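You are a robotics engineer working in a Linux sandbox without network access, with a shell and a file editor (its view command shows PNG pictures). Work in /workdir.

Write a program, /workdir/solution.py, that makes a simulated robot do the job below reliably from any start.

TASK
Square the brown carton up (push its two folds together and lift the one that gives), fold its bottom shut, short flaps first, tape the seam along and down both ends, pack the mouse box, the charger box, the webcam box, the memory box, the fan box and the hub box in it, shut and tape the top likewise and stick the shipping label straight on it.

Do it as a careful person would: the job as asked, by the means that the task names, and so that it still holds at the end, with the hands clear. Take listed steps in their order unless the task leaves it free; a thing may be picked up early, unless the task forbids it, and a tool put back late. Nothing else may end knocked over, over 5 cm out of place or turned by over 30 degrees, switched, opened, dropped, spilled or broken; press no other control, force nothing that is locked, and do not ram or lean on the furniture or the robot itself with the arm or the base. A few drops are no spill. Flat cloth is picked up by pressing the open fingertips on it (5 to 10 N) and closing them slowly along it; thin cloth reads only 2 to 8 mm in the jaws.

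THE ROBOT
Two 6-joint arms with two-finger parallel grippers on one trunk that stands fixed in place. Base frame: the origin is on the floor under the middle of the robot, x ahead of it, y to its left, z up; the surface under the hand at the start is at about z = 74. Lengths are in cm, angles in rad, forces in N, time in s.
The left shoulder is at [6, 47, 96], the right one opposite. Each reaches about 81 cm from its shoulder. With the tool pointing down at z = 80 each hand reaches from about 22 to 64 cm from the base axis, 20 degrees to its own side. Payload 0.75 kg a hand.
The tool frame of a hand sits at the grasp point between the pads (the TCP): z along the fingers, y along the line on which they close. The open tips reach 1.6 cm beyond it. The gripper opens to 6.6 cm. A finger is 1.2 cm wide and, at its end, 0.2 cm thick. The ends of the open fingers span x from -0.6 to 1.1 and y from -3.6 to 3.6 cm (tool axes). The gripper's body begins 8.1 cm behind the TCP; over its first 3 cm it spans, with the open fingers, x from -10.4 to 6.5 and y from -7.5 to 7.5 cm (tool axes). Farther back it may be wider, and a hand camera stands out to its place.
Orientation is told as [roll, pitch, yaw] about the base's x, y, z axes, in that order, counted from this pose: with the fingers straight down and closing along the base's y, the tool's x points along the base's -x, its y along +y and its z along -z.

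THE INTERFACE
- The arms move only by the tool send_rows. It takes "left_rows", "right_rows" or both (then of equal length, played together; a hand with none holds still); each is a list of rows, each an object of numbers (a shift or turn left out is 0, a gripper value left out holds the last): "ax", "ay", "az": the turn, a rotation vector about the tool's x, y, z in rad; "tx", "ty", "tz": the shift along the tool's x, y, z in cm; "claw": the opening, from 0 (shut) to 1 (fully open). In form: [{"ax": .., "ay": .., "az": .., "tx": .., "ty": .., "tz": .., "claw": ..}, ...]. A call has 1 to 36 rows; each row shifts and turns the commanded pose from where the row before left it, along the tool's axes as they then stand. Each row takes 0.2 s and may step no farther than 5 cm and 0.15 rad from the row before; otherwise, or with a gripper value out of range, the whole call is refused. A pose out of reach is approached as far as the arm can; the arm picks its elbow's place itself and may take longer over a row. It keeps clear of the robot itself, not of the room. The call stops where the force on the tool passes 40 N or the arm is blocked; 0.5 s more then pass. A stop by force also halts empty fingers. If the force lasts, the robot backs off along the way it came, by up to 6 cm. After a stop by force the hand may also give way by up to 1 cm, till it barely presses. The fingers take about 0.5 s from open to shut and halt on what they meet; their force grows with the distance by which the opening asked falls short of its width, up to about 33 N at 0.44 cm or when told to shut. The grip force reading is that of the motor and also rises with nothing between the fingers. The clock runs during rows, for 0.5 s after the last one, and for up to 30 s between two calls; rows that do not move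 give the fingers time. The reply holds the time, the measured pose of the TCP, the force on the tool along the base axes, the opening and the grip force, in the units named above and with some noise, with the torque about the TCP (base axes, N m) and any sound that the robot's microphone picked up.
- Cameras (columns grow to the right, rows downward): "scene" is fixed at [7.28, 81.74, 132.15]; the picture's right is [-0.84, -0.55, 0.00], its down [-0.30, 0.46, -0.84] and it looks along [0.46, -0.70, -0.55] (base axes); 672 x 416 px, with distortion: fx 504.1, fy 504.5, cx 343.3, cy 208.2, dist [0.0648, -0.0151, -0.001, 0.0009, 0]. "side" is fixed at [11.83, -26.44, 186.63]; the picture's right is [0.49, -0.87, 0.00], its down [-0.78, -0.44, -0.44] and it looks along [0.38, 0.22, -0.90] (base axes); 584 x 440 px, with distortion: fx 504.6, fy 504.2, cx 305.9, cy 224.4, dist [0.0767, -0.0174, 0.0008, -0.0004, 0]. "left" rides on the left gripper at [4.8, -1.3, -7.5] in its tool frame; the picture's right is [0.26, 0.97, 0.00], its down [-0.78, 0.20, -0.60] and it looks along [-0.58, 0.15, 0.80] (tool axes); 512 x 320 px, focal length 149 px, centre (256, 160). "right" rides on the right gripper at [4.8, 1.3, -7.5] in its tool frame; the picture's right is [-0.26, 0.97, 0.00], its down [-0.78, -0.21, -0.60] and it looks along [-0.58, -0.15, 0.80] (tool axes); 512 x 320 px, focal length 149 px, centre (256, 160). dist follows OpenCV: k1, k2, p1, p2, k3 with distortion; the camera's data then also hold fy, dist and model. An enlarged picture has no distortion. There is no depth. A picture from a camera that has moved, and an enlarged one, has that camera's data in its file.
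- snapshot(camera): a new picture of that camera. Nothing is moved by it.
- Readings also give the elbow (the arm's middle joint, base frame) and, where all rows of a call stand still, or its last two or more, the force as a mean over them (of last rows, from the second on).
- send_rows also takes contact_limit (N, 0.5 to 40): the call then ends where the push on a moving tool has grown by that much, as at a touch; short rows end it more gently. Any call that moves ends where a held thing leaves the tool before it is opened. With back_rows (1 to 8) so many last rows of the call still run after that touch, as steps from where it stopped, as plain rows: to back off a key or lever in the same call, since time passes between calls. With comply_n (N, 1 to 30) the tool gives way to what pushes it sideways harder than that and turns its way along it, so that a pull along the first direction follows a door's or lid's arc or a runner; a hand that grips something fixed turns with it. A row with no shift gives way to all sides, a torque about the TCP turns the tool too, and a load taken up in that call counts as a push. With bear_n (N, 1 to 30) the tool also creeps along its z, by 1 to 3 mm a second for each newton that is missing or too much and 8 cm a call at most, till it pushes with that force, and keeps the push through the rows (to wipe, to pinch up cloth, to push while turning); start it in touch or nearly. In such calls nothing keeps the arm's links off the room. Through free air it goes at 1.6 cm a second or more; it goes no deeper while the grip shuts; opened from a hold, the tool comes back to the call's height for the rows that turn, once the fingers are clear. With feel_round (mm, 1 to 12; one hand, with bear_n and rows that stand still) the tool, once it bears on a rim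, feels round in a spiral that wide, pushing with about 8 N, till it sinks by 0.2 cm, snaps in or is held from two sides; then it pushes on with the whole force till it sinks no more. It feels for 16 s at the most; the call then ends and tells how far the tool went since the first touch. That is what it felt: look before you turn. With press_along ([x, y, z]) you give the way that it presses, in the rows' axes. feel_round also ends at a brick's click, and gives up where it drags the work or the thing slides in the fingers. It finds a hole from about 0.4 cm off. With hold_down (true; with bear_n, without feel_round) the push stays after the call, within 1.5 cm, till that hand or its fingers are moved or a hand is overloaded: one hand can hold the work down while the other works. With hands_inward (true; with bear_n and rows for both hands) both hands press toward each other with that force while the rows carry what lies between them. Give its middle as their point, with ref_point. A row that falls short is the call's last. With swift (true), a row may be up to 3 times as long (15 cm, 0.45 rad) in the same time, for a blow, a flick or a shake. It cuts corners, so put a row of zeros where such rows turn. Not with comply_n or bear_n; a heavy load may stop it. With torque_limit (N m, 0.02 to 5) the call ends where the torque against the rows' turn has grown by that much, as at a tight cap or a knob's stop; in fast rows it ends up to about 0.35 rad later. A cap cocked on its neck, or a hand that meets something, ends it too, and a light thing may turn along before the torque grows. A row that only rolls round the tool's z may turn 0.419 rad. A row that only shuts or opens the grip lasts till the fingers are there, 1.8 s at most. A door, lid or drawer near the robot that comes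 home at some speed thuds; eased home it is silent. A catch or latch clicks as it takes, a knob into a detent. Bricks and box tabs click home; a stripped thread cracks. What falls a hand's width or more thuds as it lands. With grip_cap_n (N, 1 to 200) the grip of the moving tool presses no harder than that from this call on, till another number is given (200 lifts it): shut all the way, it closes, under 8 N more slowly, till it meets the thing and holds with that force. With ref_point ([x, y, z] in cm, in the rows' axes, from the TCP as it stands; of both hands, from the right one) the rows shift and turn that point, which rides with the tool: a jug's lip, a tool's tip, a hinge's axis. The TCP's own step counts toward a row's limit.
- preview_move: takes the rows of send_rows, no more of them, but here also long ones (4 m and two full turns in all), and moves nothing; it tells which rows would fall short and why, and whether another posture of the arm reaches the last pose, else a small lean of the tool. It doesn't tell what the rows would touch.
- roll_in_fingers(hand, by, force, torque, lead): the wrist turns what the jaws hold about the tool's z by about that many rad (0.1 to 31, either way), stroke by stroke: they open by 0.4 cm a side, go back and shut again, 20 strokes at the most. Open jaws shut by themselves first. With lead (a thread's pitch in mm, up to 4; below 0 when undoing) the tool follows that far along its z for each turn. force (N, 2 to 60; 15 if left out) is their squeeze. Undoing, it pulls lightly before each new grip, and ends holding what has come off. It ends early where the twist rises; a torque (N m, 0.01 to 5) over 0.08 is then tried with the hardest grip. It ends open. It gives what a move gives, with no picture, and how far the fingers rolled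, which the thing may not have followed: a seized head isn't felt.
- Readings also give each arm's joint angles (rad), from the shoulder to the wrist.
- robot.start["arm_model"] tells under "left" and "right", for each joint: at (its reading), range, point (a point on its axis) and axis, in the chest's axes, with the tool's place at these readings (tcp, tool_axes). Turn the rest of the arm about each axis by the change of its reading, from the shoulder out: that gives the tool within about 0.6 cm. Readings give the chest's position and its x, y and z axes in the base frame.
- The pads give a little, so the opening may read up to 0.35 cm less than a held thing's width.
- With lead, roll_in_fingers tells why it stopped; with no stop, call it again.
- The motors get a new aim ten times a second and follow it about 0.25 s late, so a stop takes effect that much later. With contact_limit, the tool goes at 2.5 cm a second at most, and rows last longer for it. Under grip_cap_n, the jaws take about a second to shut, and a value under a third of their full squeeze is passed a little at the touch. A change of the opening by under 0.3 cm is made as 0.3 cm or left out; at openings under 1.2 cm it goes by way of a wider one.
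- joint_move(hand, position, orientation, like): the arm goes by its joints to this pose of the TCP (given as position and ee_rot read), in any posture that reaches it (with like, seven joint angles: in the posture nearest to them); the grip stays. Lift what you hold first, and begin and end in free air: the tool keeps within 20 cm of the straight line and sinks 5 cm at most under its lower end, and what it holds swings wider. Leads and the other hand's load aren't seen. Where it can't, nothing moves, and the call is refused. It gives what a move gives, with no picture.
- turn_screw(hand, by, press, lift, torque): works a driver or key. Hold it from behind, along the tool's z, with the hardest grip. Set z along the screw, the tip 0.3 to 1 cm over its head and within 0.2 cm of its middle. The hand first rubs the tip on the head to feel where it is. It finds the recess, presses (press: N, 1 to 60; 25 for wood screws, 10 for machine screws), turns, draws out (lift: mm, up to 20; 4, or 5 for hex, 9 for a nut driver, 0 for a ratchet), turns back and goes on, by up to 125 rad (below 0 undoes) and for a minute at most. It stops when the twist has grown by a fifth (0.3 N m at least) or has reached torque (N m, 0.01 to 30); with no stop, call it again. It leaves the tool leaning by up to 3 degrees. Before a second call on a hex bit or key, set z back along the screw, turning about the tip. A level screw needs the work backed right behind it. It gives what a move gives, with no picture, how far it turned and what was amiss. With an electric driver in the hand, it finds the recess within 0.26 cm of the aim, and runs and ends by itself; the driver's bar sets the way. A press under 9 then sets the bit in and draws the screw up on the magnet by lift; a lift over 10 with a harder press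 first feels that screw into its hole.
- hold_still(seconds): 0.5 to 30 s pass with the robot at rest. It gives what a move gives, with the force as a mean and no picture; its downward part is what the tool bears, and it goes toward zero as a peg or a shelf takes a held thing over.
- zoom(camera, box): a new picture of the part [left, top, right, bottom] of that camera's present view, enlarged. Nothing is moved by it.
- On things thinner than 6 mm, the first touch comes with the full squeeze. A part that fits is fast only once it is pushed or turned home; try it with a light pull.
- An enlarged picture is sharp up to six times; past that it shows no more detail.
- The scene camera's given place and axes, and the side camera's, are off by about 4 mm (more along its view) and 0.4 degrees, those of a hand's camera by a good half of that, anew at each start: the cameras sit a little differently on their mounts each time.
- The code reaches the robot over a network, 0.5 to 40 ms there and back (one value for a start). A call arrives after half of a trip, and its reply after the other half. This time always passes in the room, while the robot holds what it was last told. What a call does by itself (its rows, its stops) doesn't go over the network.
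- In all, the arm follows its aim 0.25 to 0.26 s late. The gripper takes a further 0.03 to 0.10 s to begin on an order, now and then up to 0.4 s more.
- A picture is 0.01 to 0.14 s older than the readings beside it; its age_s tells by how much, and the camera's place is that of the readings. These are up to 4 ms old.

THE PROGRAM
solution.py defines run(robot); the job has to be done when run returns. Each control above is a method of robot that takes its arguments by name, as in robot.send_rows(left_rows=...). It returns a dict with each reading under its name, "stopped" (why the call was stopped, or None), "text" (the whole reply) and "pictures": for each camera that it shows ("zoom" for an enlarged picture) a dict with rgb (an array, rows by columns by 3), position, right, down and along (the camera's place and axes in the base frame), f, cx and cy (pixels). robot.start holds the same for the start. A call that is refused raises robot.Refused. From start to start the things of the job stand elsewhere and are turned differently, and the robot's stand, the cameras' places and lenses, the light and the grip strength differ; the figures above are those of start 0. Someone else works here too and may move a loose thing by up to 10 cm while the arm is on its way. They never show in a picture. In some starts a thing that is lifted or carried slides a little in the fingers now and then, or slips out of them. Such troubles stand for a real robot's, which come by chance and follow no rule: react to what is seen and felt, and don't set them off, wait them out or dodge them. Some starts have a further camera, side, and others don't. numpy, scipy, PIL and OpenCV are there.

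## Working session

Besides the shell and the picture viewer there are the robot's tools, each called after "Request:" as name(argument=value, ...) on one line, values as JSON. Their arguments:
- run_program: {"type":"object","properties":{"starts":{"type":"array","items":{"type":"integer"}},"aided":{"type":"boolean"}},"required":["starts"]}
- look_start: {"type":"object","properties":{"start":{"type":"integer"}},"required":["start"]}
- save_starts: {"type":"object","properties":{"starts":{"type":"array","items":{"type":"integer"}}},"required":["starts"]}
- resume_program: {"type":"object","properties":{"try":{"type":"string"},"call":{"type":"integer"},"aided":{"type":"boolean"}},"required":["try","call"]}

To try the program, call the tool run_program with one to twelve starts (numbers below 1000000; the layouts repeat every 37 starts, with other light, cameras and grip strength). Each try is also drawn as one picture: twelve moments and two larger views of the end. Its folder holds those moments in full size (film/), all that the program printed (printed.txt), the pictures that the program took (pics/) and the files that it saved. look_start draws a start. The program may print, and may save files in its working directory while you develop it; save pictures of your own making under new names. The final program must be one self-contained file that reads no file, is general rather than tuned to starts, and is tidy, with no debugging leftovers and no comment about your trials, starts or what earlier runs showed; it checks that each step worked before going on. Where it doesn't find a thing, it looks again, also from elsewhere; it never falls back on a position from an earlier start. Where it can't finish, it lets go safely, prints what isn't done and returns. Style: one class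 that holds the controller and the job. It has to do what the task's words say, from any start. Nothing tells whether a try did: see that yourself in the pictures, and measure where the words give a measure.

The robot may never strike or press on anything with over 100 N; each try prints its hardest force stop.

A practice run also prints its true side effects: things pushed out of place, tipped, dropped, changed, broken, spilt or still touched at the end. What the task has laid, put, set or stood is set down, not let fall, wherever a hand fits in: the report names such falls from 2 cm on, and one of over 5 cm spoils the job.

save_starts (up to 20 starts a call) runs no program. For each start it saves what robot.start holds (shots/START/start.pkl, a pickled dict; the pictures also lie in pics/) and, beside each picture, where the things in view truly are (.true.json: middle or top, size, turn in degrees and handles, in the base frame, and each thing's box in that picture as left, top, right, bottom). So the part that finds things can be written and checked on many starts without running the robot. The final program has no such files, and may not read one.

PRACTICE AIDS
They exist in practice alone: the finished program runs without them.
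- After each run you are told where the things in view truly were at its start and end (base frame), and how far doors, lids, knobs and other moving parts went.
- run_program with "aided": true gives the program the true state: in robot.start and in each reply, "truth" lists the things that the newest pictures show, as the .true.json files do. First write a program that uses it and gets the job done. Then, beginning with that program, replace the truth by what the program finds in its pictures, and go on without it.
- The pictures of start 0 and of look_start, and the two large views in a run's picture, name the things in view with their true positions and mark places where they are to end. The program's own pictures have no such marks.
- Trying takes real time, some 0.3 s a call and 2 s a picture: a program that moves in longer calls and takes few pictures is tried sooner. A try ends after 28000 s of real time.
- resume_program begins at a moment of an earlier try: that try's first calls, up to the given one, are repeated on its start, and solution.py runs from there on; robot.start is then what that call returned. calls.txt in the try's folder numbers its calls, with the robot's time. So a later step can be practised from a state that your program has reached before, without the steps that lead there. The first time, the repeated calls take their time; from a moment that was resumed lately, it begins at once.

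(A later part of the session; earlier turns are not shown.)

```bash
cd /workdir && cat p/e_arms.py p/d_poses.py
```

```text
# ---------------------------------------------------------------- the robot at work

TABLE_TOP = np.array([block((10, -90, 70), (110, 90, TABLE))])
BACKDROP = np.array([block((72, -90, TABLE), (110, 90, 130))])
CARRYING_HEIGHT = 93.
RETRIES = 3


def finger_points(opening):
    return np.array([(x * (.6 + .29 * back), side * (opening / 2 + outer * (.25 + .27 * back)), TIP - back)
                     for back in (0, 1.2, 2.5, 4, 5.5, 7.1) for x in (-1, 0, 1) for side in (-1, 1) for outer in (0, 1)])


BODY_POINTS = lattice(HAND_BODY, 3.8)


def hand_points(pose, opening):
    return pose[0] + np.vstack([finger_points(opening), BODY_POINTS]) @ pose[1].T


def gap_between(points, solids):
    return distances(points, solids).min(initial=99)


def steps_needed(start, end, speed):
    turned = norm(turn_of(end[1] @ start[1].T))
    return int(max(norm(end[0] - start[0]) / (.2 * speed), turned / min(.12, .012 * speed))) + 1


def straight(start, end, count):
    """Poses in even steps after the start, up to the end."""
    spin = turn_of(end[1] @ start[1].T)
    return [(start[0] + share * (end[0] - start[0]), turn(share * spin) @ start[1]) for share in np.arange(1, count + 1) / count]


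def filled(poses):
    return poses[:1] + [pose for start, end in zip(poses, poses[1:]) for pose in straight(start, end, steps_needed(start, end, 15))]


def apart(first, second):
    """How far two poses differ; a tenth of a radian counts as a centimetre."""
    return max(norm(first[0] - second[0]), 10 * norm(turn_of(first[1] @ second[1].T)))


def lifted(pose, height):
    return at_height(pose[0], height), pose[1]


class Packer:
    """Keeps what is known of the arms, the cameras and the things, and does the job step by step."""

    def __init__(self, robot):
        self.robot, self.reading, self.cameras = robot, robot.start, robot.start['pictures']
        self.error = {camera: np.zeros(len(NO_ERROR) if camera in HANDS else 6) for camera in self.cameras}
        self.mount = {camera: view_of(camera, picture, None, None).told for camera, picture in self.cameras.items()}
        self.arm = {hand: SimpleNamespace(held=None, grasp=None, load=0., way=np.zeros(6)) for hand in HANDS}
        for hand in HANDS:
            self.mount[hand] = compose(inverse(forward(hand, self.joints(hand))[0]), self.mount[hand])
            self.take_over(hand)
        self.things, self.wood = {}, {}
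        self.wood_end = self.gun_home = self.handle_width = None
        self.flat_place = self.stand_place = self.tape_place = self.packing_place = None

    # ------------------------------------------------------------ moving

    def joints(self, hand):
        return np.delete(self.reading[hand + '_joint angles'], 2) * MIRROR[hand]

    def width(self, hand):
        return self.reading[hand + '_width']

    def tool(self, hand, joints):
        return forward(hand, joints, self.error[hand])[0]

    def at(self, hand):
        return self.tool(hand, self.joints(hand))

    def aim(self, hand):
        return self.tool(hand, self.arm[hand].wish)

    def lag(self, hand):
        """How far the tool is kept from its aim."""
        return self.at(hand)[0] - self.aim(hand)[0]

    def take_over(self, hand):
        """Goes on from where the arm is."""
        arm = self.arm[hand]
        arm.wish, arm.bias, arm.synced = self.joints(hand), np.zeros(6), False
        arm.command = forward(hand, arm.wish)[0]

    def sync(self, hand):
        """In free air, makes the robot's commanded pose the one that is kept here."""
        arm = self.arm[hand]
        place, axes = arm.command
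        try:
            self.reading = self.robot.joint_move(hand=hand, position=place.tolist(), like=list(self.reading[hand + '_joint angles']),
                                                 orientation=Rotation.from_matrix(axes @ DOWNWARD).as_euler('xyz').tolist())
        except self.robot.Refused:
            return
        arm.synced = not self.reading['stopped']

    def row(self, hand, joints):
        """The row that brings the arm to these joint angles, for all its sag and friction."""
        arm = self.arm[hand]
        sag, friction = sag_and_friction(hand, joints, arm.load)
        arm.way = np.clip(arm.way + 4 * (joints - arm.wish) / friction, -1, 1)
        arm.bias, arm.wish = arm.bias * np.exp(-1.5 * np.abs(joints - arm.wish).max()), joints
        shift, axes = compose(inverse(arm.command), forward(hand, joints - sag + arm.way * friction + arm.bias)[0])
        spin = turn_of(axes)
        share = 1 / max(1, norm(shift) / 4.95, norm(spin) / .148)
        arm.command = compose(arm.command, (share * shift, turn(share * spin)))
        return dict(zip(('tx', 'ty', 'tz', 'ax', 'ay', 'az'), (share * np.r_[shift, spin]).tolist()))

    def play(self, paths, opening=None):
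        """Sends the arms along equally long lists of joint angles."""
        for start in range(0, max(map(len, paths.values())), 36):
            rows = {hand + '_rows': [self.row(hand, joints) for joints in path[start:start + 36]] for hand, path in paths.items()}
            for hand_rows in rows.values() if opening is not None else ():
                hand_rows[0]['claw'] = float(np.clip(opening / FULL_OPENING, 0, 1))
            self.reading = self.robot.send_rows(**rows)
            for hand, arm in self.arm.items():
                if arm.held:
                    self.things[arm.held].pose = compose(self.at(hand), arm.grasp)
            if self.reading['stopped'] or 'out of reach' in self.reading['text']:
                for hand in paths:
                    self.take_over(hand)
                raise RuntimeError(f"the arm stopped short ({self.reading['stopped'] or 'out of reach'})")

    def wait(self, seconds):
        self.reading = self.robot.hold_still(seconds=seconds)

    def grip(self, hand, opening):
        self.play({hand: [self.arm[hand].wish] * 4}, opening)

    def hold(self, hand, name, load=0.):
        arm = self.arm[hand]
        arm.held, arm.grasp, arm.load = name, compose(inverse(self.at(hand)), self.things[name].pose), load

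    def release(self, hand, opening):
        self.arm[hand].held, self.arm[hand].load = None, 0.
        self.grip(hand, opening)

    def holding(self, hand, pose):
        """The tool pose that gives the held thing this pose."""
        return compose(pose, inverse(self.arm[hand].grasp))

    def settle(self, *hands, within=.2):
        """In free air, trims the command till the tools are at their aims."""
        for _ in range(3):
            astray = [hand for hand in hands if norm(self.lag(hand)) > within
                      or norm(turn_of(self.at(hand)[1].T @ self.aim(hand)[1])) > .015]
            if not astray:
                return
            for hand in astray:
                arm = self.arm[hand]
                miss = arm.wish - self.joints(hand)
                miss *= np.abs(miss) > .0012
                way = np.where(miss, np.sign(miss), arm.way)
                caution = .3 * (way - arm.way) * sag_and_friction(hand, arm.wish, arm.load)[1]
                arm.bias, arm.way = arm.bias + miss.clip(-.03, .03) - caution, way
            self.play({hand: [self.arm[hand].wish] * 2 for hand in astray})

    def track(self, hand, poses, joints):
        """The joint angles for a run of close poses; None if the arm cannot follow it."""
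        path = [joints]
        for pose in poses:
            path.append(backward(hand, pose, self.error[hand], path[-1]))
            if path[-1] is None or np.abs(path[-1] - path[-2]).max() > .9:
                return None
        return path[1:]

    def posture(self, hand, poses):
        """Joint angles at the first pose from which the arm can go through them all; None if there are none."""
        first = backward(hand, poses[0], self.error[hand], margin=-9)
        if first is None:
            return None
        flipped = np.r_[first[:3], wrap(first[3] + np.pi), -first[4], wrap(first[5] + np.pi)]
        run = filled(poses)
        paths = (self.track(hand, run, joints) for joints in (first, flipped))
        return next((path[0] for path in paths if path), None)

    def move(self, goals, speed=15., frame=(np.zeros(3), np.eye(3))):
        """Takes the tools through their lists of poses, in straight lines and in step."""
        runs = {hand: [self.aim(hand)] for hand in goals}
        for poses in zip(*goals.values()):
            ends = dict(zip(goals, (compose(frame, pose) for pose in poses)))
            count = max(steps_needed(runs[hand][-1], ends[hand], speed) for hand in goals)
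            for hand in goals:
                runs[hand] += straight(runs[hand][-1], ends[hand], count)
        paths = {hand: self.track(hand, run[1:], self.arm[hand].wish) for hand, run in runs.items()}
        if None in paths.values():
            raise RuntimeError('a pose is out of reach')
        self.play(paths)

    def solids(self, *without):
        return np.vstack([NOTHING] + [solids_of(item) for name, item in self.things.items() if name not in without])

    def arm_solids(self, hand):
        return arm_solids(hand, self.joints(hand), self.error[hand], self.width(hand))

    def obstacles(self, hand):
        other = RIGHT if hand == LEFT else LEFT
        return np.vstack([TABLE_TOP, BACKDROP, PLATFORM, self.arm_solids(other), self.solids(self.arm[hand].held)])

    def joint_line(self, hand, start, end):
        """Joint angles in even steps that fit in rows."""
        count = int(np.abs(end - start).max() / .125) + 1
        while True:
            path = list(np.linspace(start, end, count + 1))
            poses = [self.tool(hand, joints) for joints in path]
            worst = max(max(norm(a[0] - b[0]) / 4.2, norm(turn_of(a[1].T @ b[1])) / .125) for a, b in zip(poses, poses[1:]))
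            if worst <= 1:
                return path[1:]
            count = int(count * worst) + 1

    def route(self, hand, goal):
        """Joint angles that lead to the goal, clear of all that is known."""
        arm, obstacles = self.arm[hand], self.obstacles(hand)
        carried = [lattice(placed(shape(self.things[arm.held].kind, ())[0], arm.grasp), 3)] if arm.held else []
        local = np.vstack([finger_points(self.width(hand)), BODY_POINTS] + carried)

        def gaps(joints):
            (place, axes), elbow, wrist, _ = forward(hand, joints, self.error[hand])
            return np.minimum(distances(place + local @ axes.T, obstacles).min(1),
                              distances(np.linspace(elbow, wrist, 7), obstacles).min(1) - 5)

        def above(joints):
            pose = self.tool(hand, joints)
            inward = unit(at_height(SHOULDER[hand] - pose[0], 0))
            ways = 6 * UP, 14 * UP + 4 * inward, 24 * UP + 10 * inward, 8 * UP - 8 * pose[1][:, 2], 10 * UP - 3 * inward
            found = (backward(hand, shifted(pose, way), self.error[hand], joints) for way in ways)
            return [()] + [(tuple(joints),) for joints in found if joints is not None]

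        @functools.lru_cache(None)
        def leg(start, end, margin):
            path = self.joint_line(hand, vec(*start), vec(*end))
            return path if all((gaps(joints) >= np.minimum(margin, least)).all() for joints in path) else None

        least = np.minimum(gaps(arm.wish), gaps(goal)) - .3
        middle, dice = (arm.wish + goal) / 2, np.random.default_rng(0)
        vias = [PARK * MIRROR[hand]] + [np.clip(middle - vec(0, .4, 0, 0, 0, 0) + dice.normal(0, .4, 6), LOWEST + .1, HIGHEST - .1)
                                        for _ in range(12)]
        routes = [(tuple(arm.wish), *out, *via, *back, tuple(goal)) for out, via, back in
                  itertools.product(above(arm.wish), [()] + [(tuple(via),) for via in vias], above(goal))]
        routes.sort(key=lambda stops: norm(np.diff(stops, axis=0) * (2, 2, 2, 1, 1, .5)).sum())
        for margin, stops in itertools.product((3, 1.3, .2), routes):
            if all(leg(*ends, margin) for ends in zip(stops, stops[1:])):
                return [joints for ends in zip(stops, stops[1:]) for joints in leg(*ends, margin)]
        raise RuntimeError('the arm finds no free way')

    def travel(self, hand, goal, opening=None):
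        if np.abs(goal - self.arm[hand].wish).max() > 1e-3 or opening is not None:
            self.play({hand: self.route(hand, goal) + [goal]}, opening)
        if not self.arm[hand].synced:
            self.sync(hand)

    def approach(self, hand, poses, frame=(np.zeros(3), np.eye(3)), opening=None):
        """Travels to the first pose, in a posture from which the others can be followed."""
        goal = self.posture(hand, [compose(frame, pose) for pose in poses])
        if goal is None:
            raise RuntimeError('a pose is out of reach')
        self.travel(hand, goal, opening)

    def park(self, *hands):
        for hand in hands:
            self.travel(hand, PARK * MIRROR[hand])

# ---------------------------------------------------------------- where the hands go
# These poses are in the axes of the thing that is worked on. A side is 1 for the left hand and -1
# for the right one. The angles of walls, flaps and the tape gun are in degrees here.

def at_fold(side, along, height, lean):
    """Open fingers at a fold of the flat carton, leaning away from it."""
    return fingertips(vec(along, 0, height), mix(-UP, side * AHEAD, lean), -side * AHEAD)


def under_wall(angle, radius=13., push=0.):
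    """Open fingers behind the wall that rises from the flat carton."""
    along, _, height = radius * mix(AHEAD, UP, np.radians(angle))
    return at_fold(-1, HALF_LENGTH - push + along, CARD + height, min(1.1, .55 + .35 * np.radians(angle)))


def pinning(height, back=0.):
    """Shut fingers that hold the lying carton down by its lowest flap."""
    way = mix(ACROSS, AHEAD, .4)
    return fingertips(vec(-2, -12.1, height) - back * way, mix(-UP, way, .87), -UP)


def pinching(side, back=0.):
    """Fingers round the upper flap of the tube's left wall."""
    axes = axes_from(mix(-UP, side * AHEAD, .6), -side * AHEAD)
    return vec(-4 * side, 8.15 + .22 * back, 11.4) - back * axes[:, 2], axes


def beside_flap(hinge, out, angle, radius, proud):
    """A point off the outer face of a flap that has turned inward by the angle."""
    return hinge + radius * mix(UP, -out, np.radians(angle)) + proud * mix(out, UP, np.radians(angle))


def at_short_corner(side, angle, radius=5., across=5.8):
    """Shut fingers behind a short flap, near the wall that the other hand holds."""
    out = -side * AHEAD
    point = beside_flap(vec(-10.9 * side, across, SHORT_HINGE), out, angle, radius, .45)
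    return fingertips(point, .35 * ACROSS - UP - (.45 if angle < 126 else .2) * out, -ACROSS)


def at_short_middle(side, angle):
    """Shut fingers behind the middle of a short flap: the far one for the left hand."""
    point = beside_flap(vec(10.9 * side, -.5 * side, SHORT_HINGE), side * AHEAD, angle, 5.5, .5)
    return fingertips(point, mix(-UP, -side * ACROSS, .45), -side * ACROSS)


def leaning(side, point, lean=1.):
    """Shut fingers that lean out to their own side, flat face down."""
    return fingertips(point, mix(-UP, -side * ACROSS, lean), -AHEAD)


def behind_long_flap(side, angle, radius, down=0.):
    return leaning(side, beside_flap(vec(-2, 7.85 * side, LONG_HINGE - down), side * ACROSS, angle, radius, .33))


def inside_long_flap(side, angle):
    point = beside_flap(vec(0, 7.85 * side, LONG_HINGE), side * ACROSS, angle, 6, -.35)
    return leaning(side, point, .3 - .12 * np.radians(angle))


def at_long_edge(side, angle):
    """A finger's face against the free edge of a long flap that is spread outward."""
    lean = np.interp(angle, (-90, -60, -30), (.8, .58, .4))
    edge = beside_flap(vec(-2, 8.15 * side, LONG_HINGE), side * ACROSS, angle, FLAP, 0)
    return leaning(side, edge + 3 * mix(-UP, -side * ACROSS, lean - .26), lean)


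def clamping(side, point, roll, gap):
    """Open fingertips square on a long wall, beside the point."""
    axes = turn(ACROSS * (roll + .15)) @ axes_from(-side * ACROSS, -UP)
    return point + side * (HALF_WIDTH + CARD + gap + TIP) * ACROSS, axes


def shoving(gap):
    """Open fingertips low on the left wall."""
    return fingertips(vec(0, 8.6 + gap, -.6), -ACROSS - .36 * UP, -UP)


AT_HANDLE = vec(-4.8, -1.7, 0), DOWNWARD


def rolling(along, height, tilt, skew=0.):
    """The tape gun, hanging with its roller over the seam; the skew sets in as it tilts back."""
    axes = turn(UP * skew * max(0, tilt - 35) / 25) @ axes_from(-ACROSS, mix(-UP, AHEAD, np.radians(tilt)))
    return vec(along, 0, LID + height) - axes @ ROLLER, axes


def reared(pull, pitch, swing):
    """The tape gun in the axes of its place: raised on its tip, pulled along, and swung round its roll."""
    tip, raised = ROLLER + vec(.65, 0, -2.9), turn(pitch * ACROSS)
    axes = turn(-swing * UP) @ raised
    return tip + pull + raised @ (ROLL - tip) - axes @ ROLL, axes


def at_label(point, swing):
    """Fingers above and below the near end of a label."""
    axes = axes_from(mix(AHEAD, -UP, .6), -ACROSS) @ turn(ACROSS * swing)
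    return point - TIP * axes[:, 2], axes


def gripping(size, flip, lift, shift, tilt=0., roll=0., skew=0.):
    """Fingers round a box, and their opening; None if they do not fit it so."""
    across = size[(flip + 1) % 2]
    need = across / np.cos(skew) + 1.3 * abs(np.tan(skew)) + 1.6 * abs(np.tan(roll))
    axes = turn(UP * (flip * SQUARE + skew)) @ turn(AHEAD * roll) @ turn(ACROSS * tilt) @ DOWNWARD
    opening = min(FULL_OPENING, need + 1.8)
    height = max(lift, .35 + .6 * abs(axes[2, 0]) + opening / 2 * abs(axes[2, 1]), size[2] - 2.2)
    if need > 6.15 or height + across / 2 * abs(axes[2, 1]) > size[2] - .6:
        return None
    tip = (height - size[2] / 2) * UP - shift * mix(AHEAD, ACROSS, flip * SQUARE)
    return (tip - TIP * axes[:, 2], axes), opening


def awkwardness(lean):
    return np.abs(lean) @ (1, 3, 2)


LEANS = sorted(np.radians(list(itertools.product((0, -12, 12, -24, 24, -35, 35, -45, 45, -52, 52), (0, -8, 8, -15, 15),
                                                 (0, -12, 12, -24, 24)))), key=awkwardness)

# How each box is packed, in this order: where the middle of its bottom comes to lie, the way of its
# long side, the way that it leans in the hand and by how many degrees, and where it is held (height
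# and shift). The low boxes lie at the ends, under the short flaps.
PACKING = {name: SimpleNamespace(place=vec(*place), way=way, out=out, lean=np.radians(lean), lift=lift, shift=shift, aside=aside)
           for name, place, way, out, lean, lift, shift, aside in (
               ('hub', (6.2, 3.3, 0), ACROSS, AHEAD, 25, 1.1, -2.2, 0),
               ('fan', (7.15, -4, 0), ACROSS, AHEAD, 25, 1.1, 1.3, 0),
               ('memory', (-6.5, -1.5, 0), ACROSS, -AHEAD, 25, .8, 0, 0),
               ('webcam', (0, 5.5, 0), -AHEAD, ACROSS, 15, 3.2, 1.8, -1.2),
               ('mouse', (0, -3.05, -.2), ACROSS, AHEAD, 0, 1.6, 0, 1.4),
               ('charger', (0, -2.5, 3.6), ACROSS, AHEAD, 0, 1.2, 0, 0))}
FLOOR = -4.4


def packed(name):
    """The pose in the carton at which a box is let go: on its inner edge, if it leans."""
    plan, size = PACKING[name], BOXES[name]
    lean = turn(np.cross(plan.out, UP) * plan.lean)
    edge = plan.place + FLOOR * UP - size[1] / 2 * plan.out
    return edge + lean @ (size[1] * plan.out + size[2] * UP) / 2, lean @ turn(UP * heading(plan.way))
```

```bash
cd /workdir && cat p/f_look.py p/b_things.py; tail -n +1 build tail.py
```

```text
    # ------------------------------------------------------------ looking

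    def picture(self, camera, box):
        joints = self.joints(camera) if camera in HANDS else None
        hidden = np.vstack([PLATFORM] + [grown(self.arm_solids(hand), .3) for hand in HANDS])
        view = view_of(camera, self.robot.zoom(camera=camera, box=box)['pictures']['zoom'], joints, hidden)
        view.pose, view.wood = camera_pose(view, self.error[camera]), self.wood.get(camera)
        return view

    def look(self, point, radius, hands=()):
        """Enlarged pictures of what is round the point, from the fixed cameras and from these hands."""
        views = []
        for camera, picture in self.cameras.items():
            if camera in hands or camera not in HANDS:
                eye, axes = compose(self.at(camera), self.mount[camera]) if camera in HANDS else self.mount[camera]
                local, size = (point - eye) @ axes, vec(*picture['rgb'].shape[1::-1])
                scale = picture['f'] / max(local[2], 1)
                middle, half = local[:2] * scale + (picture['cx'], picture['cy']), radius * scale * vec(1.3, 1)
                low, high = np.clip([middle - half, middle + half], 0, size)
                if local[2] > 1 and (high - low).min() > 12:
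                    views.append(self.picture(camera, np.r_[low, high].astype(int).tolist()))
        return views

    def look_around(self):
        """Pictures of the whole table, from the fixed cameras and from many postures of the free hands."""
        free = [hand for hand in HANDS if not self.arm[hand].held]
        self.park(*free)
        views = [view for point in ((48, 38, 76), (62, 3, 82), (48, -36, 76)) for view in self.look(vec(*point), 24)]
        for hand in free:
            for joints in CALIBRATION_POSTURES * MIRROR[hand]:
                if gap_between(hand_points(self.tool(hand, joints), FULL_OPENING), self.solids()) > 4:
                    self.travel(hand, joints)
                    self.wait(.5)
                    views.append(self.picture(hand, [76, 0, 436, 225]))
            self.park(hand)
        return views

    def peer(self, hand, eyes, point):
        """Takes a hand's camera to the first of these places that it can reach, facing the point."""
        obstacles = self.obstacles(hand)
        for eye, roll in itertools.product(eyes, np.radians((0, 30, -30, 60, -60, 90, -90, 120, -120))):
            axes = axes_from(point - eye, np.cross(point - eye, UP)) @ turn(UP * roll) @ turn(-.35 * AHEAD)
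            pose = compose((eye, axes), inverse(self.mount[hand]))
            joints = backward(hand, pose, self.error[hand], margin=.1)
            if joints is not None and gap_between(hand_points(pose, FULL_OPENING), obstacles) > 2:
                return self.travel(hand, joints, FULL_OPENING)
        raise RuntimeError('the hand finds no place to look from')

    def spot(self, name, item, views, half=None, loose=()):
        """The thing as the views show it, near its place or in a field round that; None if they do not."""
        axes = np.abs(item.pose[1].T)
        freedom = np.r_[axes @ ON_TABLE[:3], axes @ ON_TABLE[3:], [.1 * (i in loose) for i in range(len(item.angles))]]
        match = best_match(item, views, self.solids(name), freedom, half)
        return match if match and match.rating > (.87 if name == 'carton' else .97) else None

    def find(self, name, hands=(), loose=()):
        """Looks where a thing is expected, then round about, then from many places."""
        item = self.things[name]
        ends = corners(solids_of(item)).reshape(-1, 3)
        middle, radius = ends.mean(0), norm(np.ptp(ends, axis=0)) * .45 + 3
        match = (self.spot(name, item, self.look(middle, radius, hands), None, loose)
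                 or self.spot(name, item, self.look(middle, radius + 12, hands), (13, 13), loose)
                 or self.spot(name, item, self.look_around(), (35, 60), loose))
        if not match:
            raise RuntimeError(f'the {name} is not to be seen')
        self.things[name] = thing(match.kind, match.pose[0], 0, match.angles, match.pose[1])
        for hand, arm in self.arm.items():
            if arm.held == name:
                self.hold(hand, name, arm.load)
        return self.things[name]

    def hover(self, name, runs, opening=None):
        """Brings the hands to the first of their poses at a thing, and makes sure that it is there."""
        for _ in range(4):
            before = self.things[name].pose
            for hand, poses in runs.items():
                self.approach(hand, poses, before, opening)
            after = self.find(name, list(runs)).pose
            if apart(before, after) < 2:
                return after
        raise RuntimeError(f'the {name} does not stay in place')

    def close_in(self, hand, name, grasp, opening, height):
        """Brings the open fingers close above their place on a thing, and makes sure that it is still there."""
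        for _ in range(3):
            frame = self.hover(name, {hand: [shifted(grasp, (height + 4) * UP), grasp]}, opening)
            self.move({hand: [shifted(grasp, height * UP)]}, 10, frame)
            self.settle(hand)
            if apart(frame, self.find(name, [hand]).pose) < .6:
                return frame
        raise RuntimeError(f'the {name} does not stay in place')

    def gauge(self, hand, freedom):
        """Looks how the held thing sits in the fingers."""
        arm = self.arm[hand]
        item = self.things[arm.held]
        radius = norm(np.ptp(corners(solids_of(item)).reshape(-1, 3), axis=0)) / 2 + 3
        match = fit(item, self.look(item.pose[0], radius, [hand]), self.solids(arm.held), freedom, (2., 1., .5))
        if match.quality > .5:
            item.pose = match.pose
            self.hold(hand, arm.held, arm.load)

    def learn_table(self, views):
        """Learns the colour that the wood has in each camera, and where it gives way to the white table on the left."""
        def colours(points, images):
            return np.vstack([np.zeros((0, 3))] + [sample(image, project(view, points)[None])[0][in_sight(view, points)]
                                                   for view, image in images])

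        for camera in self.cameras:
            seen = colours(grid(vec(50, -4, TABLE), 17, 52, 2).reshape(-1, 3), [(view, view.rgb) for view in views if view.camera == camera])
            self.wood[camera] = np.median(np.vstack([seen, 255 * WOOD]), 0)
        for view in views:
            view.wood = self.wood[view.camera]
        images = [(view, np.dstack(balanced(view))) for view in views]
        for strip in grid(vec(50, 58, TABLE), 18, 16, 1):
            self.wood_end, saturation = strip[0, 1], colours(strip, images)[:, 1]
            if np.sum(saturation < .16) > .7 * len(saturation):
                break

    def survey(self):
        """Calibrates arms and cameras against each other, and finds the things."""
        for hand in HANDS:
            self.sync(hand)
        views = self.look_around()
        self.learn_table(views)
        rays = matched_rays(views)
        if adjust(views, self.error, rays, (.08, .04, .02, .01, .005, .003)) < 100:
            raise RuntimeError('the cameras share too little to be calibrated')
        self.things = {}
        fields = {'carton': ((40, 8), (22, 25)), 'gun': ((44, -32), (20, 28)), 'feeder': ((52, -46), (26, 24))}
        for name in 'mouse', 'webcam', 'memory', 'fan', 'charger', 'hub':
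            fields[name] = (52, self.wood_end / 2 - 14), (24, self.wood_end / 2 + 10)
        for name, (middle, half) in fields.items():
            guess = thing(name, (*middle, TABLE + (BOXES[name][2] / 2 if name in BOXES else REST_HEIGHT.get(name, 0))))
            if name == 'carton':
                guess = thing('lying', guess.pose[0], -SQUARE, (np.radians(88), 0, 0, 0, 0))
            match = self.spot(name, guess, views, half)
            if not match:
                raise RuntimeError(f'the {name} is not to be seen')
            self.things[name] = match
        for _ in range(2):
            adjust(views, self.error, rays, (.003, .002), list(self.things.values()))
            for name, item in self.things.items():
                self.things[name] = fit(item, views, self.solids(name), np.r_[ON_TABLE, 0 * item.angles], (.6, .4))
        self.things = {name: thing(item.kind, item.pose[0], 0, item.angles, item.pose[1]) for name, item in self.things.items()}
        self.lay_out_work()

# ---------------------------------------------------------------- the things
# A thing has a kind, a pose and, if it is the carton, the angles of its shear and of its upper
# flaps (far, near, left, right: 0 is upright, a quarter turn is shut).

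BOXES = {'hub': vec(7.4, 3.6, 2.4), 'fan': vec(5.5, 5.5, 2.4), 'memory': vec(8, 4.2, 2),
         'webcam': vec(7, 5, 4.6), 'mouse': vec(9.6, 5.6, 3.8), 'charger': vec(9, 4.8, 3.4)}
HALF_LENGTH, HALF_WIDTH, CARD, FLAP = 11., 8., .3, 8.1
SHORT_HINGE, LONG_HINGE, LID = 4.7, 5.1, 5.35
SQUARE = np.pi / 2
LABEL = vec(11.4, 7.6, .02)
ROLL, ROLLER = vec(3.6, .85, 0), vec(14.15, -5.05, 0)
REST_HEIGHT = {'lying': 0., 'tube': 13.1, 'crate': 5.2, 'gun': 2.9, 'feeder': 7.5}


def thing(kind, place, yaw=0., angles=(), axes=None):
    return SimpleNamespace(kind=kind, pose=(vec(*place), turn(UP * yaw) if axes is None else axes), angles=vec(*angles))


def carton_solids(angles, lower):
    """Walls and flaps round the carton's middle: x along the long walls, z along the tube."""
    across = mix(ACROSS, AHEAD, angles[0])
    walls = ((HALF_LENGTH * AHEAD, across, HALF_WIDTH, SHORT_HINGE), (-HALF_LENGTH * AHEAD, -across, HALF_WIDTH, SHORT_HINGE),
             (HALF_WIDTH * across, -AHEAD, HALF_LENGTH, LONG_HINGE), (-HALF_WIDTH * across, AHEAD, HALF_LENGTH, LONG_HINGE))
    solids = []
    for (middle, along, half, hinge), upper in zip(walls, angles[1:]):
        out = np.cross(along, UP)
        solids.append(block((0, -half, -hinge), (CARD, half, hinge), (middle, axes_from(UP, out))))
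        for up, angle in ((UP, upper), (-UP, lower)):
            pose = middle + CARD / 2 * out + hinge * up, axes_from(mix(up, -out, angle), mix(out, up, angle))
            solids.append(block((-CARD / 2, .2 - half, 0), (CARD / 2, half - .2, FLAP), pose))
    return np.array(solids)


def lying_middle(shear):
    """The pose of the tube in the axes of the wall that it lies on."""
    return HALF_WIDTH * mix(UP, AHEAD, shear) + (CARD + .05) * UP, turn(AHEAD * SQUARE)


def drum(middle, radius, half):
    return [block((-.96 * radius, -.27 * radius, -half), (.96 * radius, .27 * radius, half), (middle, turn(UP * angle)))
            for angle in np.arange(6) * np.pi / 6]


def shape(kind, angles):
    """A thing's solids and edges in its own axes, and those of the solids that have its colour."""
    if kind == 'gun':
        handle = np.array([block((-15.3, -2.65, -1.55), (-2.6, -.75, 1.55))])
        painted = np.vstack([handle, drum(ROLL, 5.4, 2.4)])
        rings = (ROLL + 2.4 * UP, 5.4), (ROLL - 2.4 * UP, 5.4), (ROLL + 2.45 * UP, 3.8), (ROLLER + 2.7 * UP, 1.1, 8)
        edges = np.vstack([box_edges(handle)] + [ring_edges(*ring) for ring in rings])
        return np.vstack([painted, drum(ROLLER, 1.2, 2.7)[::2]]), edges, painted
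    if kind == 'feeder':
        solids = np.array([block(-LABEL / 2, LABEL / 2), block((-3.3, -5.95, -7.5), (8.4, 5.95, -.1))])
        return solids, box_edges(solids), solids[:1]
    if kind == 'label':
        solids = np.array([block(-LABEL / 2, LABEL / 2)])
    elif kind in BOXES:
        solids = np.array([block(-BOXES[kind] / 2, BOXES[kind] / 2)])
    else:
        solids = carton_solids(angles, SQUARE if kind == 'crate' else 0)
    if kind == 'lying':
        solids = placed(solids, lying_middle(angles[0]))
    return solids, box_edges(solids, 2.5 if len(solids) == 1 else 4), solids


def solids_of(item):
    return placed(shape(item.kind, item.angles)[0], item.pose)


def nudged(item, by):
    """The thing shifted and turned along its own axes, with its angles changed."""
    place, axes = compose(item.pose, (by[:3], turn(by[3:6])))
    return thing(item.kind, place, angles=item.angles + by[6:], axes=axes)


==> build <==
#!/usr/bin/env python3
"""./build [final] [run=069_start4 from=3] [to=5] [keep=1] [stop=N] [pre=code]"""
import sys,glob,pickle,re
src=''.join(open(f).read().rstrip('\n')+'\n\n\n' for f in sorted(glob.glob('/workdir/p/[a-z]_*.py')))
src=re.sub(r'\n\n\n(    # -----)',r'\n\n\1',src).rstrip('\n')+'\n'
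O={}
for a in sys.argv[1:]:
    k,_,v=a.partition('='); O[k]=int(v) if v.isdigit() else v
if 'final' not in O:
    if 'run' in O:
        O['state']='/workdir/runs/%s/s%d.pkl'%(O['run'],O['from']); print('resume',O['run'],'call',pickle.load(open(O['state'],'rb'))[1])
    if 'tries' in O: src=re.sub(r'RETRIES = \d+','RETRIES = %d'%O['tries'],src)
    src+=open('/workdir/tail.py').read()+'OPT = %r\n'%O
compile(src,'solution.py','exec'); open('/workdir/solution.py','w').write(src)

==> tail.py <==


# ======================= DEV TAIL
import pickle, sys, time, traceback, re, os
np.set_printoptions(precision=2, suppress=True, linewidth=190)
LOG = open('log.txt', 'w', buffering=1)
JL = open('joints.txt', 'w', buffering=1)
def log(*a): print(*a, file=LOG)
def caller():
    f = sys._getframe(2); out = []
    while f and len(out) < 3:
        n = f.f_code.co_name
        if n not in ('move', 'play', 'find', 'spot', 'move_gun', 'wrapped', 'run', 'work', '<lambda>', 'call', 'attempt'): out.append('%s:%d' % (n, f.f_lineno))
        if n == 'wrapped': break
        f = f.f_back
    return ' '.join(out)
class Proxy:
    def __init__(s, r): s.r = r; s.n = 0; s.start = r.start; s.Refused = r.Refused; s.T = {}; s.t = 0; s.fresh = {}
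    def __getattr__(s, k):
        def call(**kw):
            try: out = getattr(s.r, k)(**kw)
            except s.Refused as e: log('  REFUSED', k, str(e)[:200]); raise
            s.n += 1; s.t = out.get('t', s.t)
            for t in out.get('truth') or []: s.T[t['name']] = t; s.fresh[t['name']] = s.n
            for l in out['text'].split('\n'):
                if 'heard' in l or 'out of reach' in l: log('   ', s.n, l[:160])
            if out.get('stopped'): log('  STOPPED', s.n, out['stopped'])
            return out
        return call
def truth_of(P, name, item):
    T = P.robot.T; ok = lambda n: n in T and P.robot.fresh[n] > P.robot.n - 6
    def d(c, yaw, per):
        return 'err %s %.1f' % (item.pose[0] - c, np.degrees(wrap(heading(item.pose[1][:, 0]) - np.radians(yaw), per)))
    if name in BOXES and ok(name + ' box'):
        t = T[name + ' box']; return d(t['centre'], t['yaw'], SQUARE) + ' tilt %s' % t.get('tilt')
    if name == 'gun' and ok('red tape gun'): t = T['red tape gun']; return d(t['centre'], t['yaw'], 2 * np.pi) + ' tilt %s' % t.get('tilt')
    if name in ('feeder', 'label') and ok('shipping label'): t = T['shipping label']; return d(t['centre'], t['yaw'], SQUARE)
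    if name == 'carton':
        s = ''
        if ok('brown carton'):
            t = T['brown carton']; s = 'T %s %s' % (t['centre'], t['yaw'])
            if item.kind == 'lying': s = d(t['centre'], t['yaw'], SQUARE)
            else:
                c = [compose(item.pose, (k * HALF_WIDTH * mix(ACROSS, AHEAD, item.angles[0]) + k * .15 * ACROSS, np.eye(3)))[0] for k in (1, -1)]
                c = min(c, key=lambda c: norm(c - t['centre'])); s = 'err %s %.1f' % (c - t['centre'], np.degrees(wrap(heading(item.pose[1][:, 0]) - np.radians(t['yaw']), SQUARE)))
        return s + ' ' + ' '.join('%s%s=%.0f' % (n.split()[2][0] + n.split()[2][1], n.split()[3][0], t['now']) for n, t in sorted(T.items()) if 'now' in t and 'carton' in n and ok(n))
    return ''
def overlay(views, items, name):
    ims = []
    for v in views[:8]:
        im = v.rgb[..., ::-1].copy()
        for it in items:
            e = world_edges(it); m = edge_marks(v, e, solids_of(it), .5)
            for a, b in project(v, e[m.index]) if m else (): cv2.line(im, tuple((a * 16).astype(int).tolist()), tuple(((a + .6 * (b - a)) * 16).astype(int).tolist()), (255, 0, 255), 1, cv2.LINE_AA, 4)
        ims.append(cv2.resize(im, (int(330 * im.shape[1] / im.shape[0]), 330), interpolation=cv2.INTER_AREA))
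    if ims: cv2.imwrite(name + '.jpg', np.hstack(ims))
def show(item): return '%s %s yaw %.1f%s' % (item.kind, item.pose[0], np.degrees(heading(item.pose[1][:, 0])), ' %s' % np.degrees(item.angles).round() if len(item.angles) else '')
def keep(views):
    return [SimpleNamespace(**{**vars(v), 'shades': None, 'rgb': cv2.imencode('.jpg', v.rgb, [1, 97])[1]}) for v in views]
def bare(it): return thing(it.kind, it.pose[0], 0, it.angles, it.pose[1])
def dump(s, f): pickle.dump(({**{k: v for k, v in vars(s).items() if k not in ('robot', 'last')}, 'things': {n: bare(t) for n, t in s.things.items()}}, s.robot.n), open(f, 'wb'))
class Dev(Packer):
    def spot(s, name, item, views, *a, **k):
        global best_match
        real, got = best_match, []
        def spy(*a, **k): got.append(real(*a, **k)); return got[-1]
        best_match = spy
        try: m = super().spot(name, item, views, *a, **k)
        finally: best_match = real
        g = m or got[-1]; tag = 'f%04d_%s' % (s.robot.n, name)
        if g:
            log('  ', s.robot.n, 'spot' if m else 'MISS', name, show(g), 'q%.2f c%.2f' % (g.quality, getattr(g, 'colour', 0)), 'moved %.1f' % norm(g.pose[0] - item.pose[0]), '|', truth_of(s, name, g), '|', caller())
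            if len(views) < 9: overlay(views, [g], tag)
        else: log('  ', s.robot.n, 'NOTHING', name)
        if (len(views) < 9 or not m) and OPT.get('keep'): pickle.dump((name, bare(item), keep(views), a, s.solids(name), s.robot.T), open(tag + '.pkl', 'wb'))
        return m
    def look(s, *a, **k):
        s.last = super().look(*a, **k); return s.last
    def gauge(s, hand, *a, **k):
        name = s.arm[hand].held; before = s.arm[hand].grasp; it = s.things[name]; old = thing(it.kind, it.pose[0], 0, it.angles, it.pose[1])
        out = super().gauge(hand, *a, **k); g = s.arm[hand].grasp; tag = 'f%04d_held' % s.robot.n
        log('  ', s.robot.n, 'gauge', name, 'slid', before[1].T @ (g[0] - before[0]), np.degrees(turn_of(before[1].T @ g[1])).round(1), 'w %.2f' % s.width(hand), '|', truth_of(s, name, s.things[name]), '|', caller())
        overlay(s.last, [s.things[name]], tag)
        if OPT.get('keep'): pickle.dump((name, old, keep(s.last), a, s.solids(name), s.robot.T), open(tag + '.pkl', 'wb'))
        return out
    def check_tape(s):
        views = []; look = s.look
        s.look = lambda *a, **k: (views.append(look(*a, **k)), views[-1])[1]
        def tracer(frame, ev, arg):
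            if frame.f_code.co_name != 'check_tape': return None
            if ev == 'return' and 'excess' in frame.f_locals: log('   tape', np.max(frame.f_locals['excess'], 0))
            return tracer
        sys.settrace(tracer)
        try: super().check_tape()
        finally:
            sys.settrace(None); del s.look
            if len(views) > 1: overlay([v for v in views[0] if v.camera == RIGHT] + views[1], [], 'f%04d_tape' % s.robot.n)
    def play(s, paths, *a, **k):
        try: return super().play(paths, *a, **k)
        finally:
            for h in paths: a = s.arm[h]; JL.write(' '.join([str(s.robot.n), h, sys._getframe(1).f_code.co_name, str(a.load)] + ['%.5f' % x for x in np.r_[a.wish, s.joints(h), a.way, a.bias]]) + '\n')
            if OPT.get('v', 1): log('    .', s.robot.n, 't%.0f' % s.robot.t, ' '.join('%s %s lag%s F%s w%.2f%s' % (h[0], s.at(h)[0].round(1), s.lag(h).round(1), np.round(s.reading[h + '_force']), s.width(h), ' T%.2f h%.1f' % (s.reading[h + '_torque'][1], s.roller_height()) if s.arm[h].held == 'gun' else '') for h in paths), caller())
            if s.robot.n >= OPT.get('stop', 1e9): raise SystemExit
    def recover(s):
        if OPT.get('tries') == 0: raise SystemExit
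        log('RECOVER', s.robot.n)
        try: return super().recover()
        except Exception as e:
            dump(s, 'e%d.pkl' % s.robot.n); log('ERROR rec', s.robot.n, repr(e), ['%s:%d' % (x.name, x.lineno) for x in traceback.extract_tb(e.__traceback__)[1:] if x.name not in ('play', 'spot')]); raise
    def steps(s):
        def wrap_step(i, title, step):
            def wrapped():
                s.last = None
                if i not in s.saved: dump(s, 's%d.pkl' % i)
                s.saved.append(i)
                log('STEP', i, title, 'wood_end %s y0 %.0f' % (s.wood_end, s.flat_place[0][1]) if i == 1 else '', 'call', s.robot.n, 't %.0f' % s.robot.t, 'real %.0f' % (time.time() - T0))
                try: return step()
                except Exception as e:
                    dump(s, 'e%d.pkl' % s.robot.n); log('ERROR', i, s.robot.n, repr(e), ['%s:%d' % (x.name, x.lineno) for x in traceback.extract_tb(e.__traceback__)[1:] if x.name not in ('play', 'spot')]); raise
            return title, wrapped
        return [wrap_step(i, *st) for i, st in enumerate(super().steps())][OPT.get('from', 0):OPT.get('to', 99)]
T0 = time.time()
def run(robot):
    P = Proxy(robot)
    if 'state' in OPT:
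        p = Dev.__new__(Dev); d, P.n = pickle.load(open(OPT['state'], 'rb')); p.gun_home = None; vars(p).update(d); p.robot = P; p.resumed = True
    else: p = Dev(P)
    p.saved = []
    try:
        if 'pre' in OPT: exec(open('/workdir/x/%s.py' % OPT['pre']).read(), {**globals(), 's': p})
        p.work()
    except SystemExit: log('stopped as asked')
    except Exception as e: log('ABORT', traceback.format_exc()[-900:] if not isinstance(e, RuntimeError) else e)
    log('END call', P.n, 't %.0f' % P.t, 'real %.0f' % (time.time() - T0))
```

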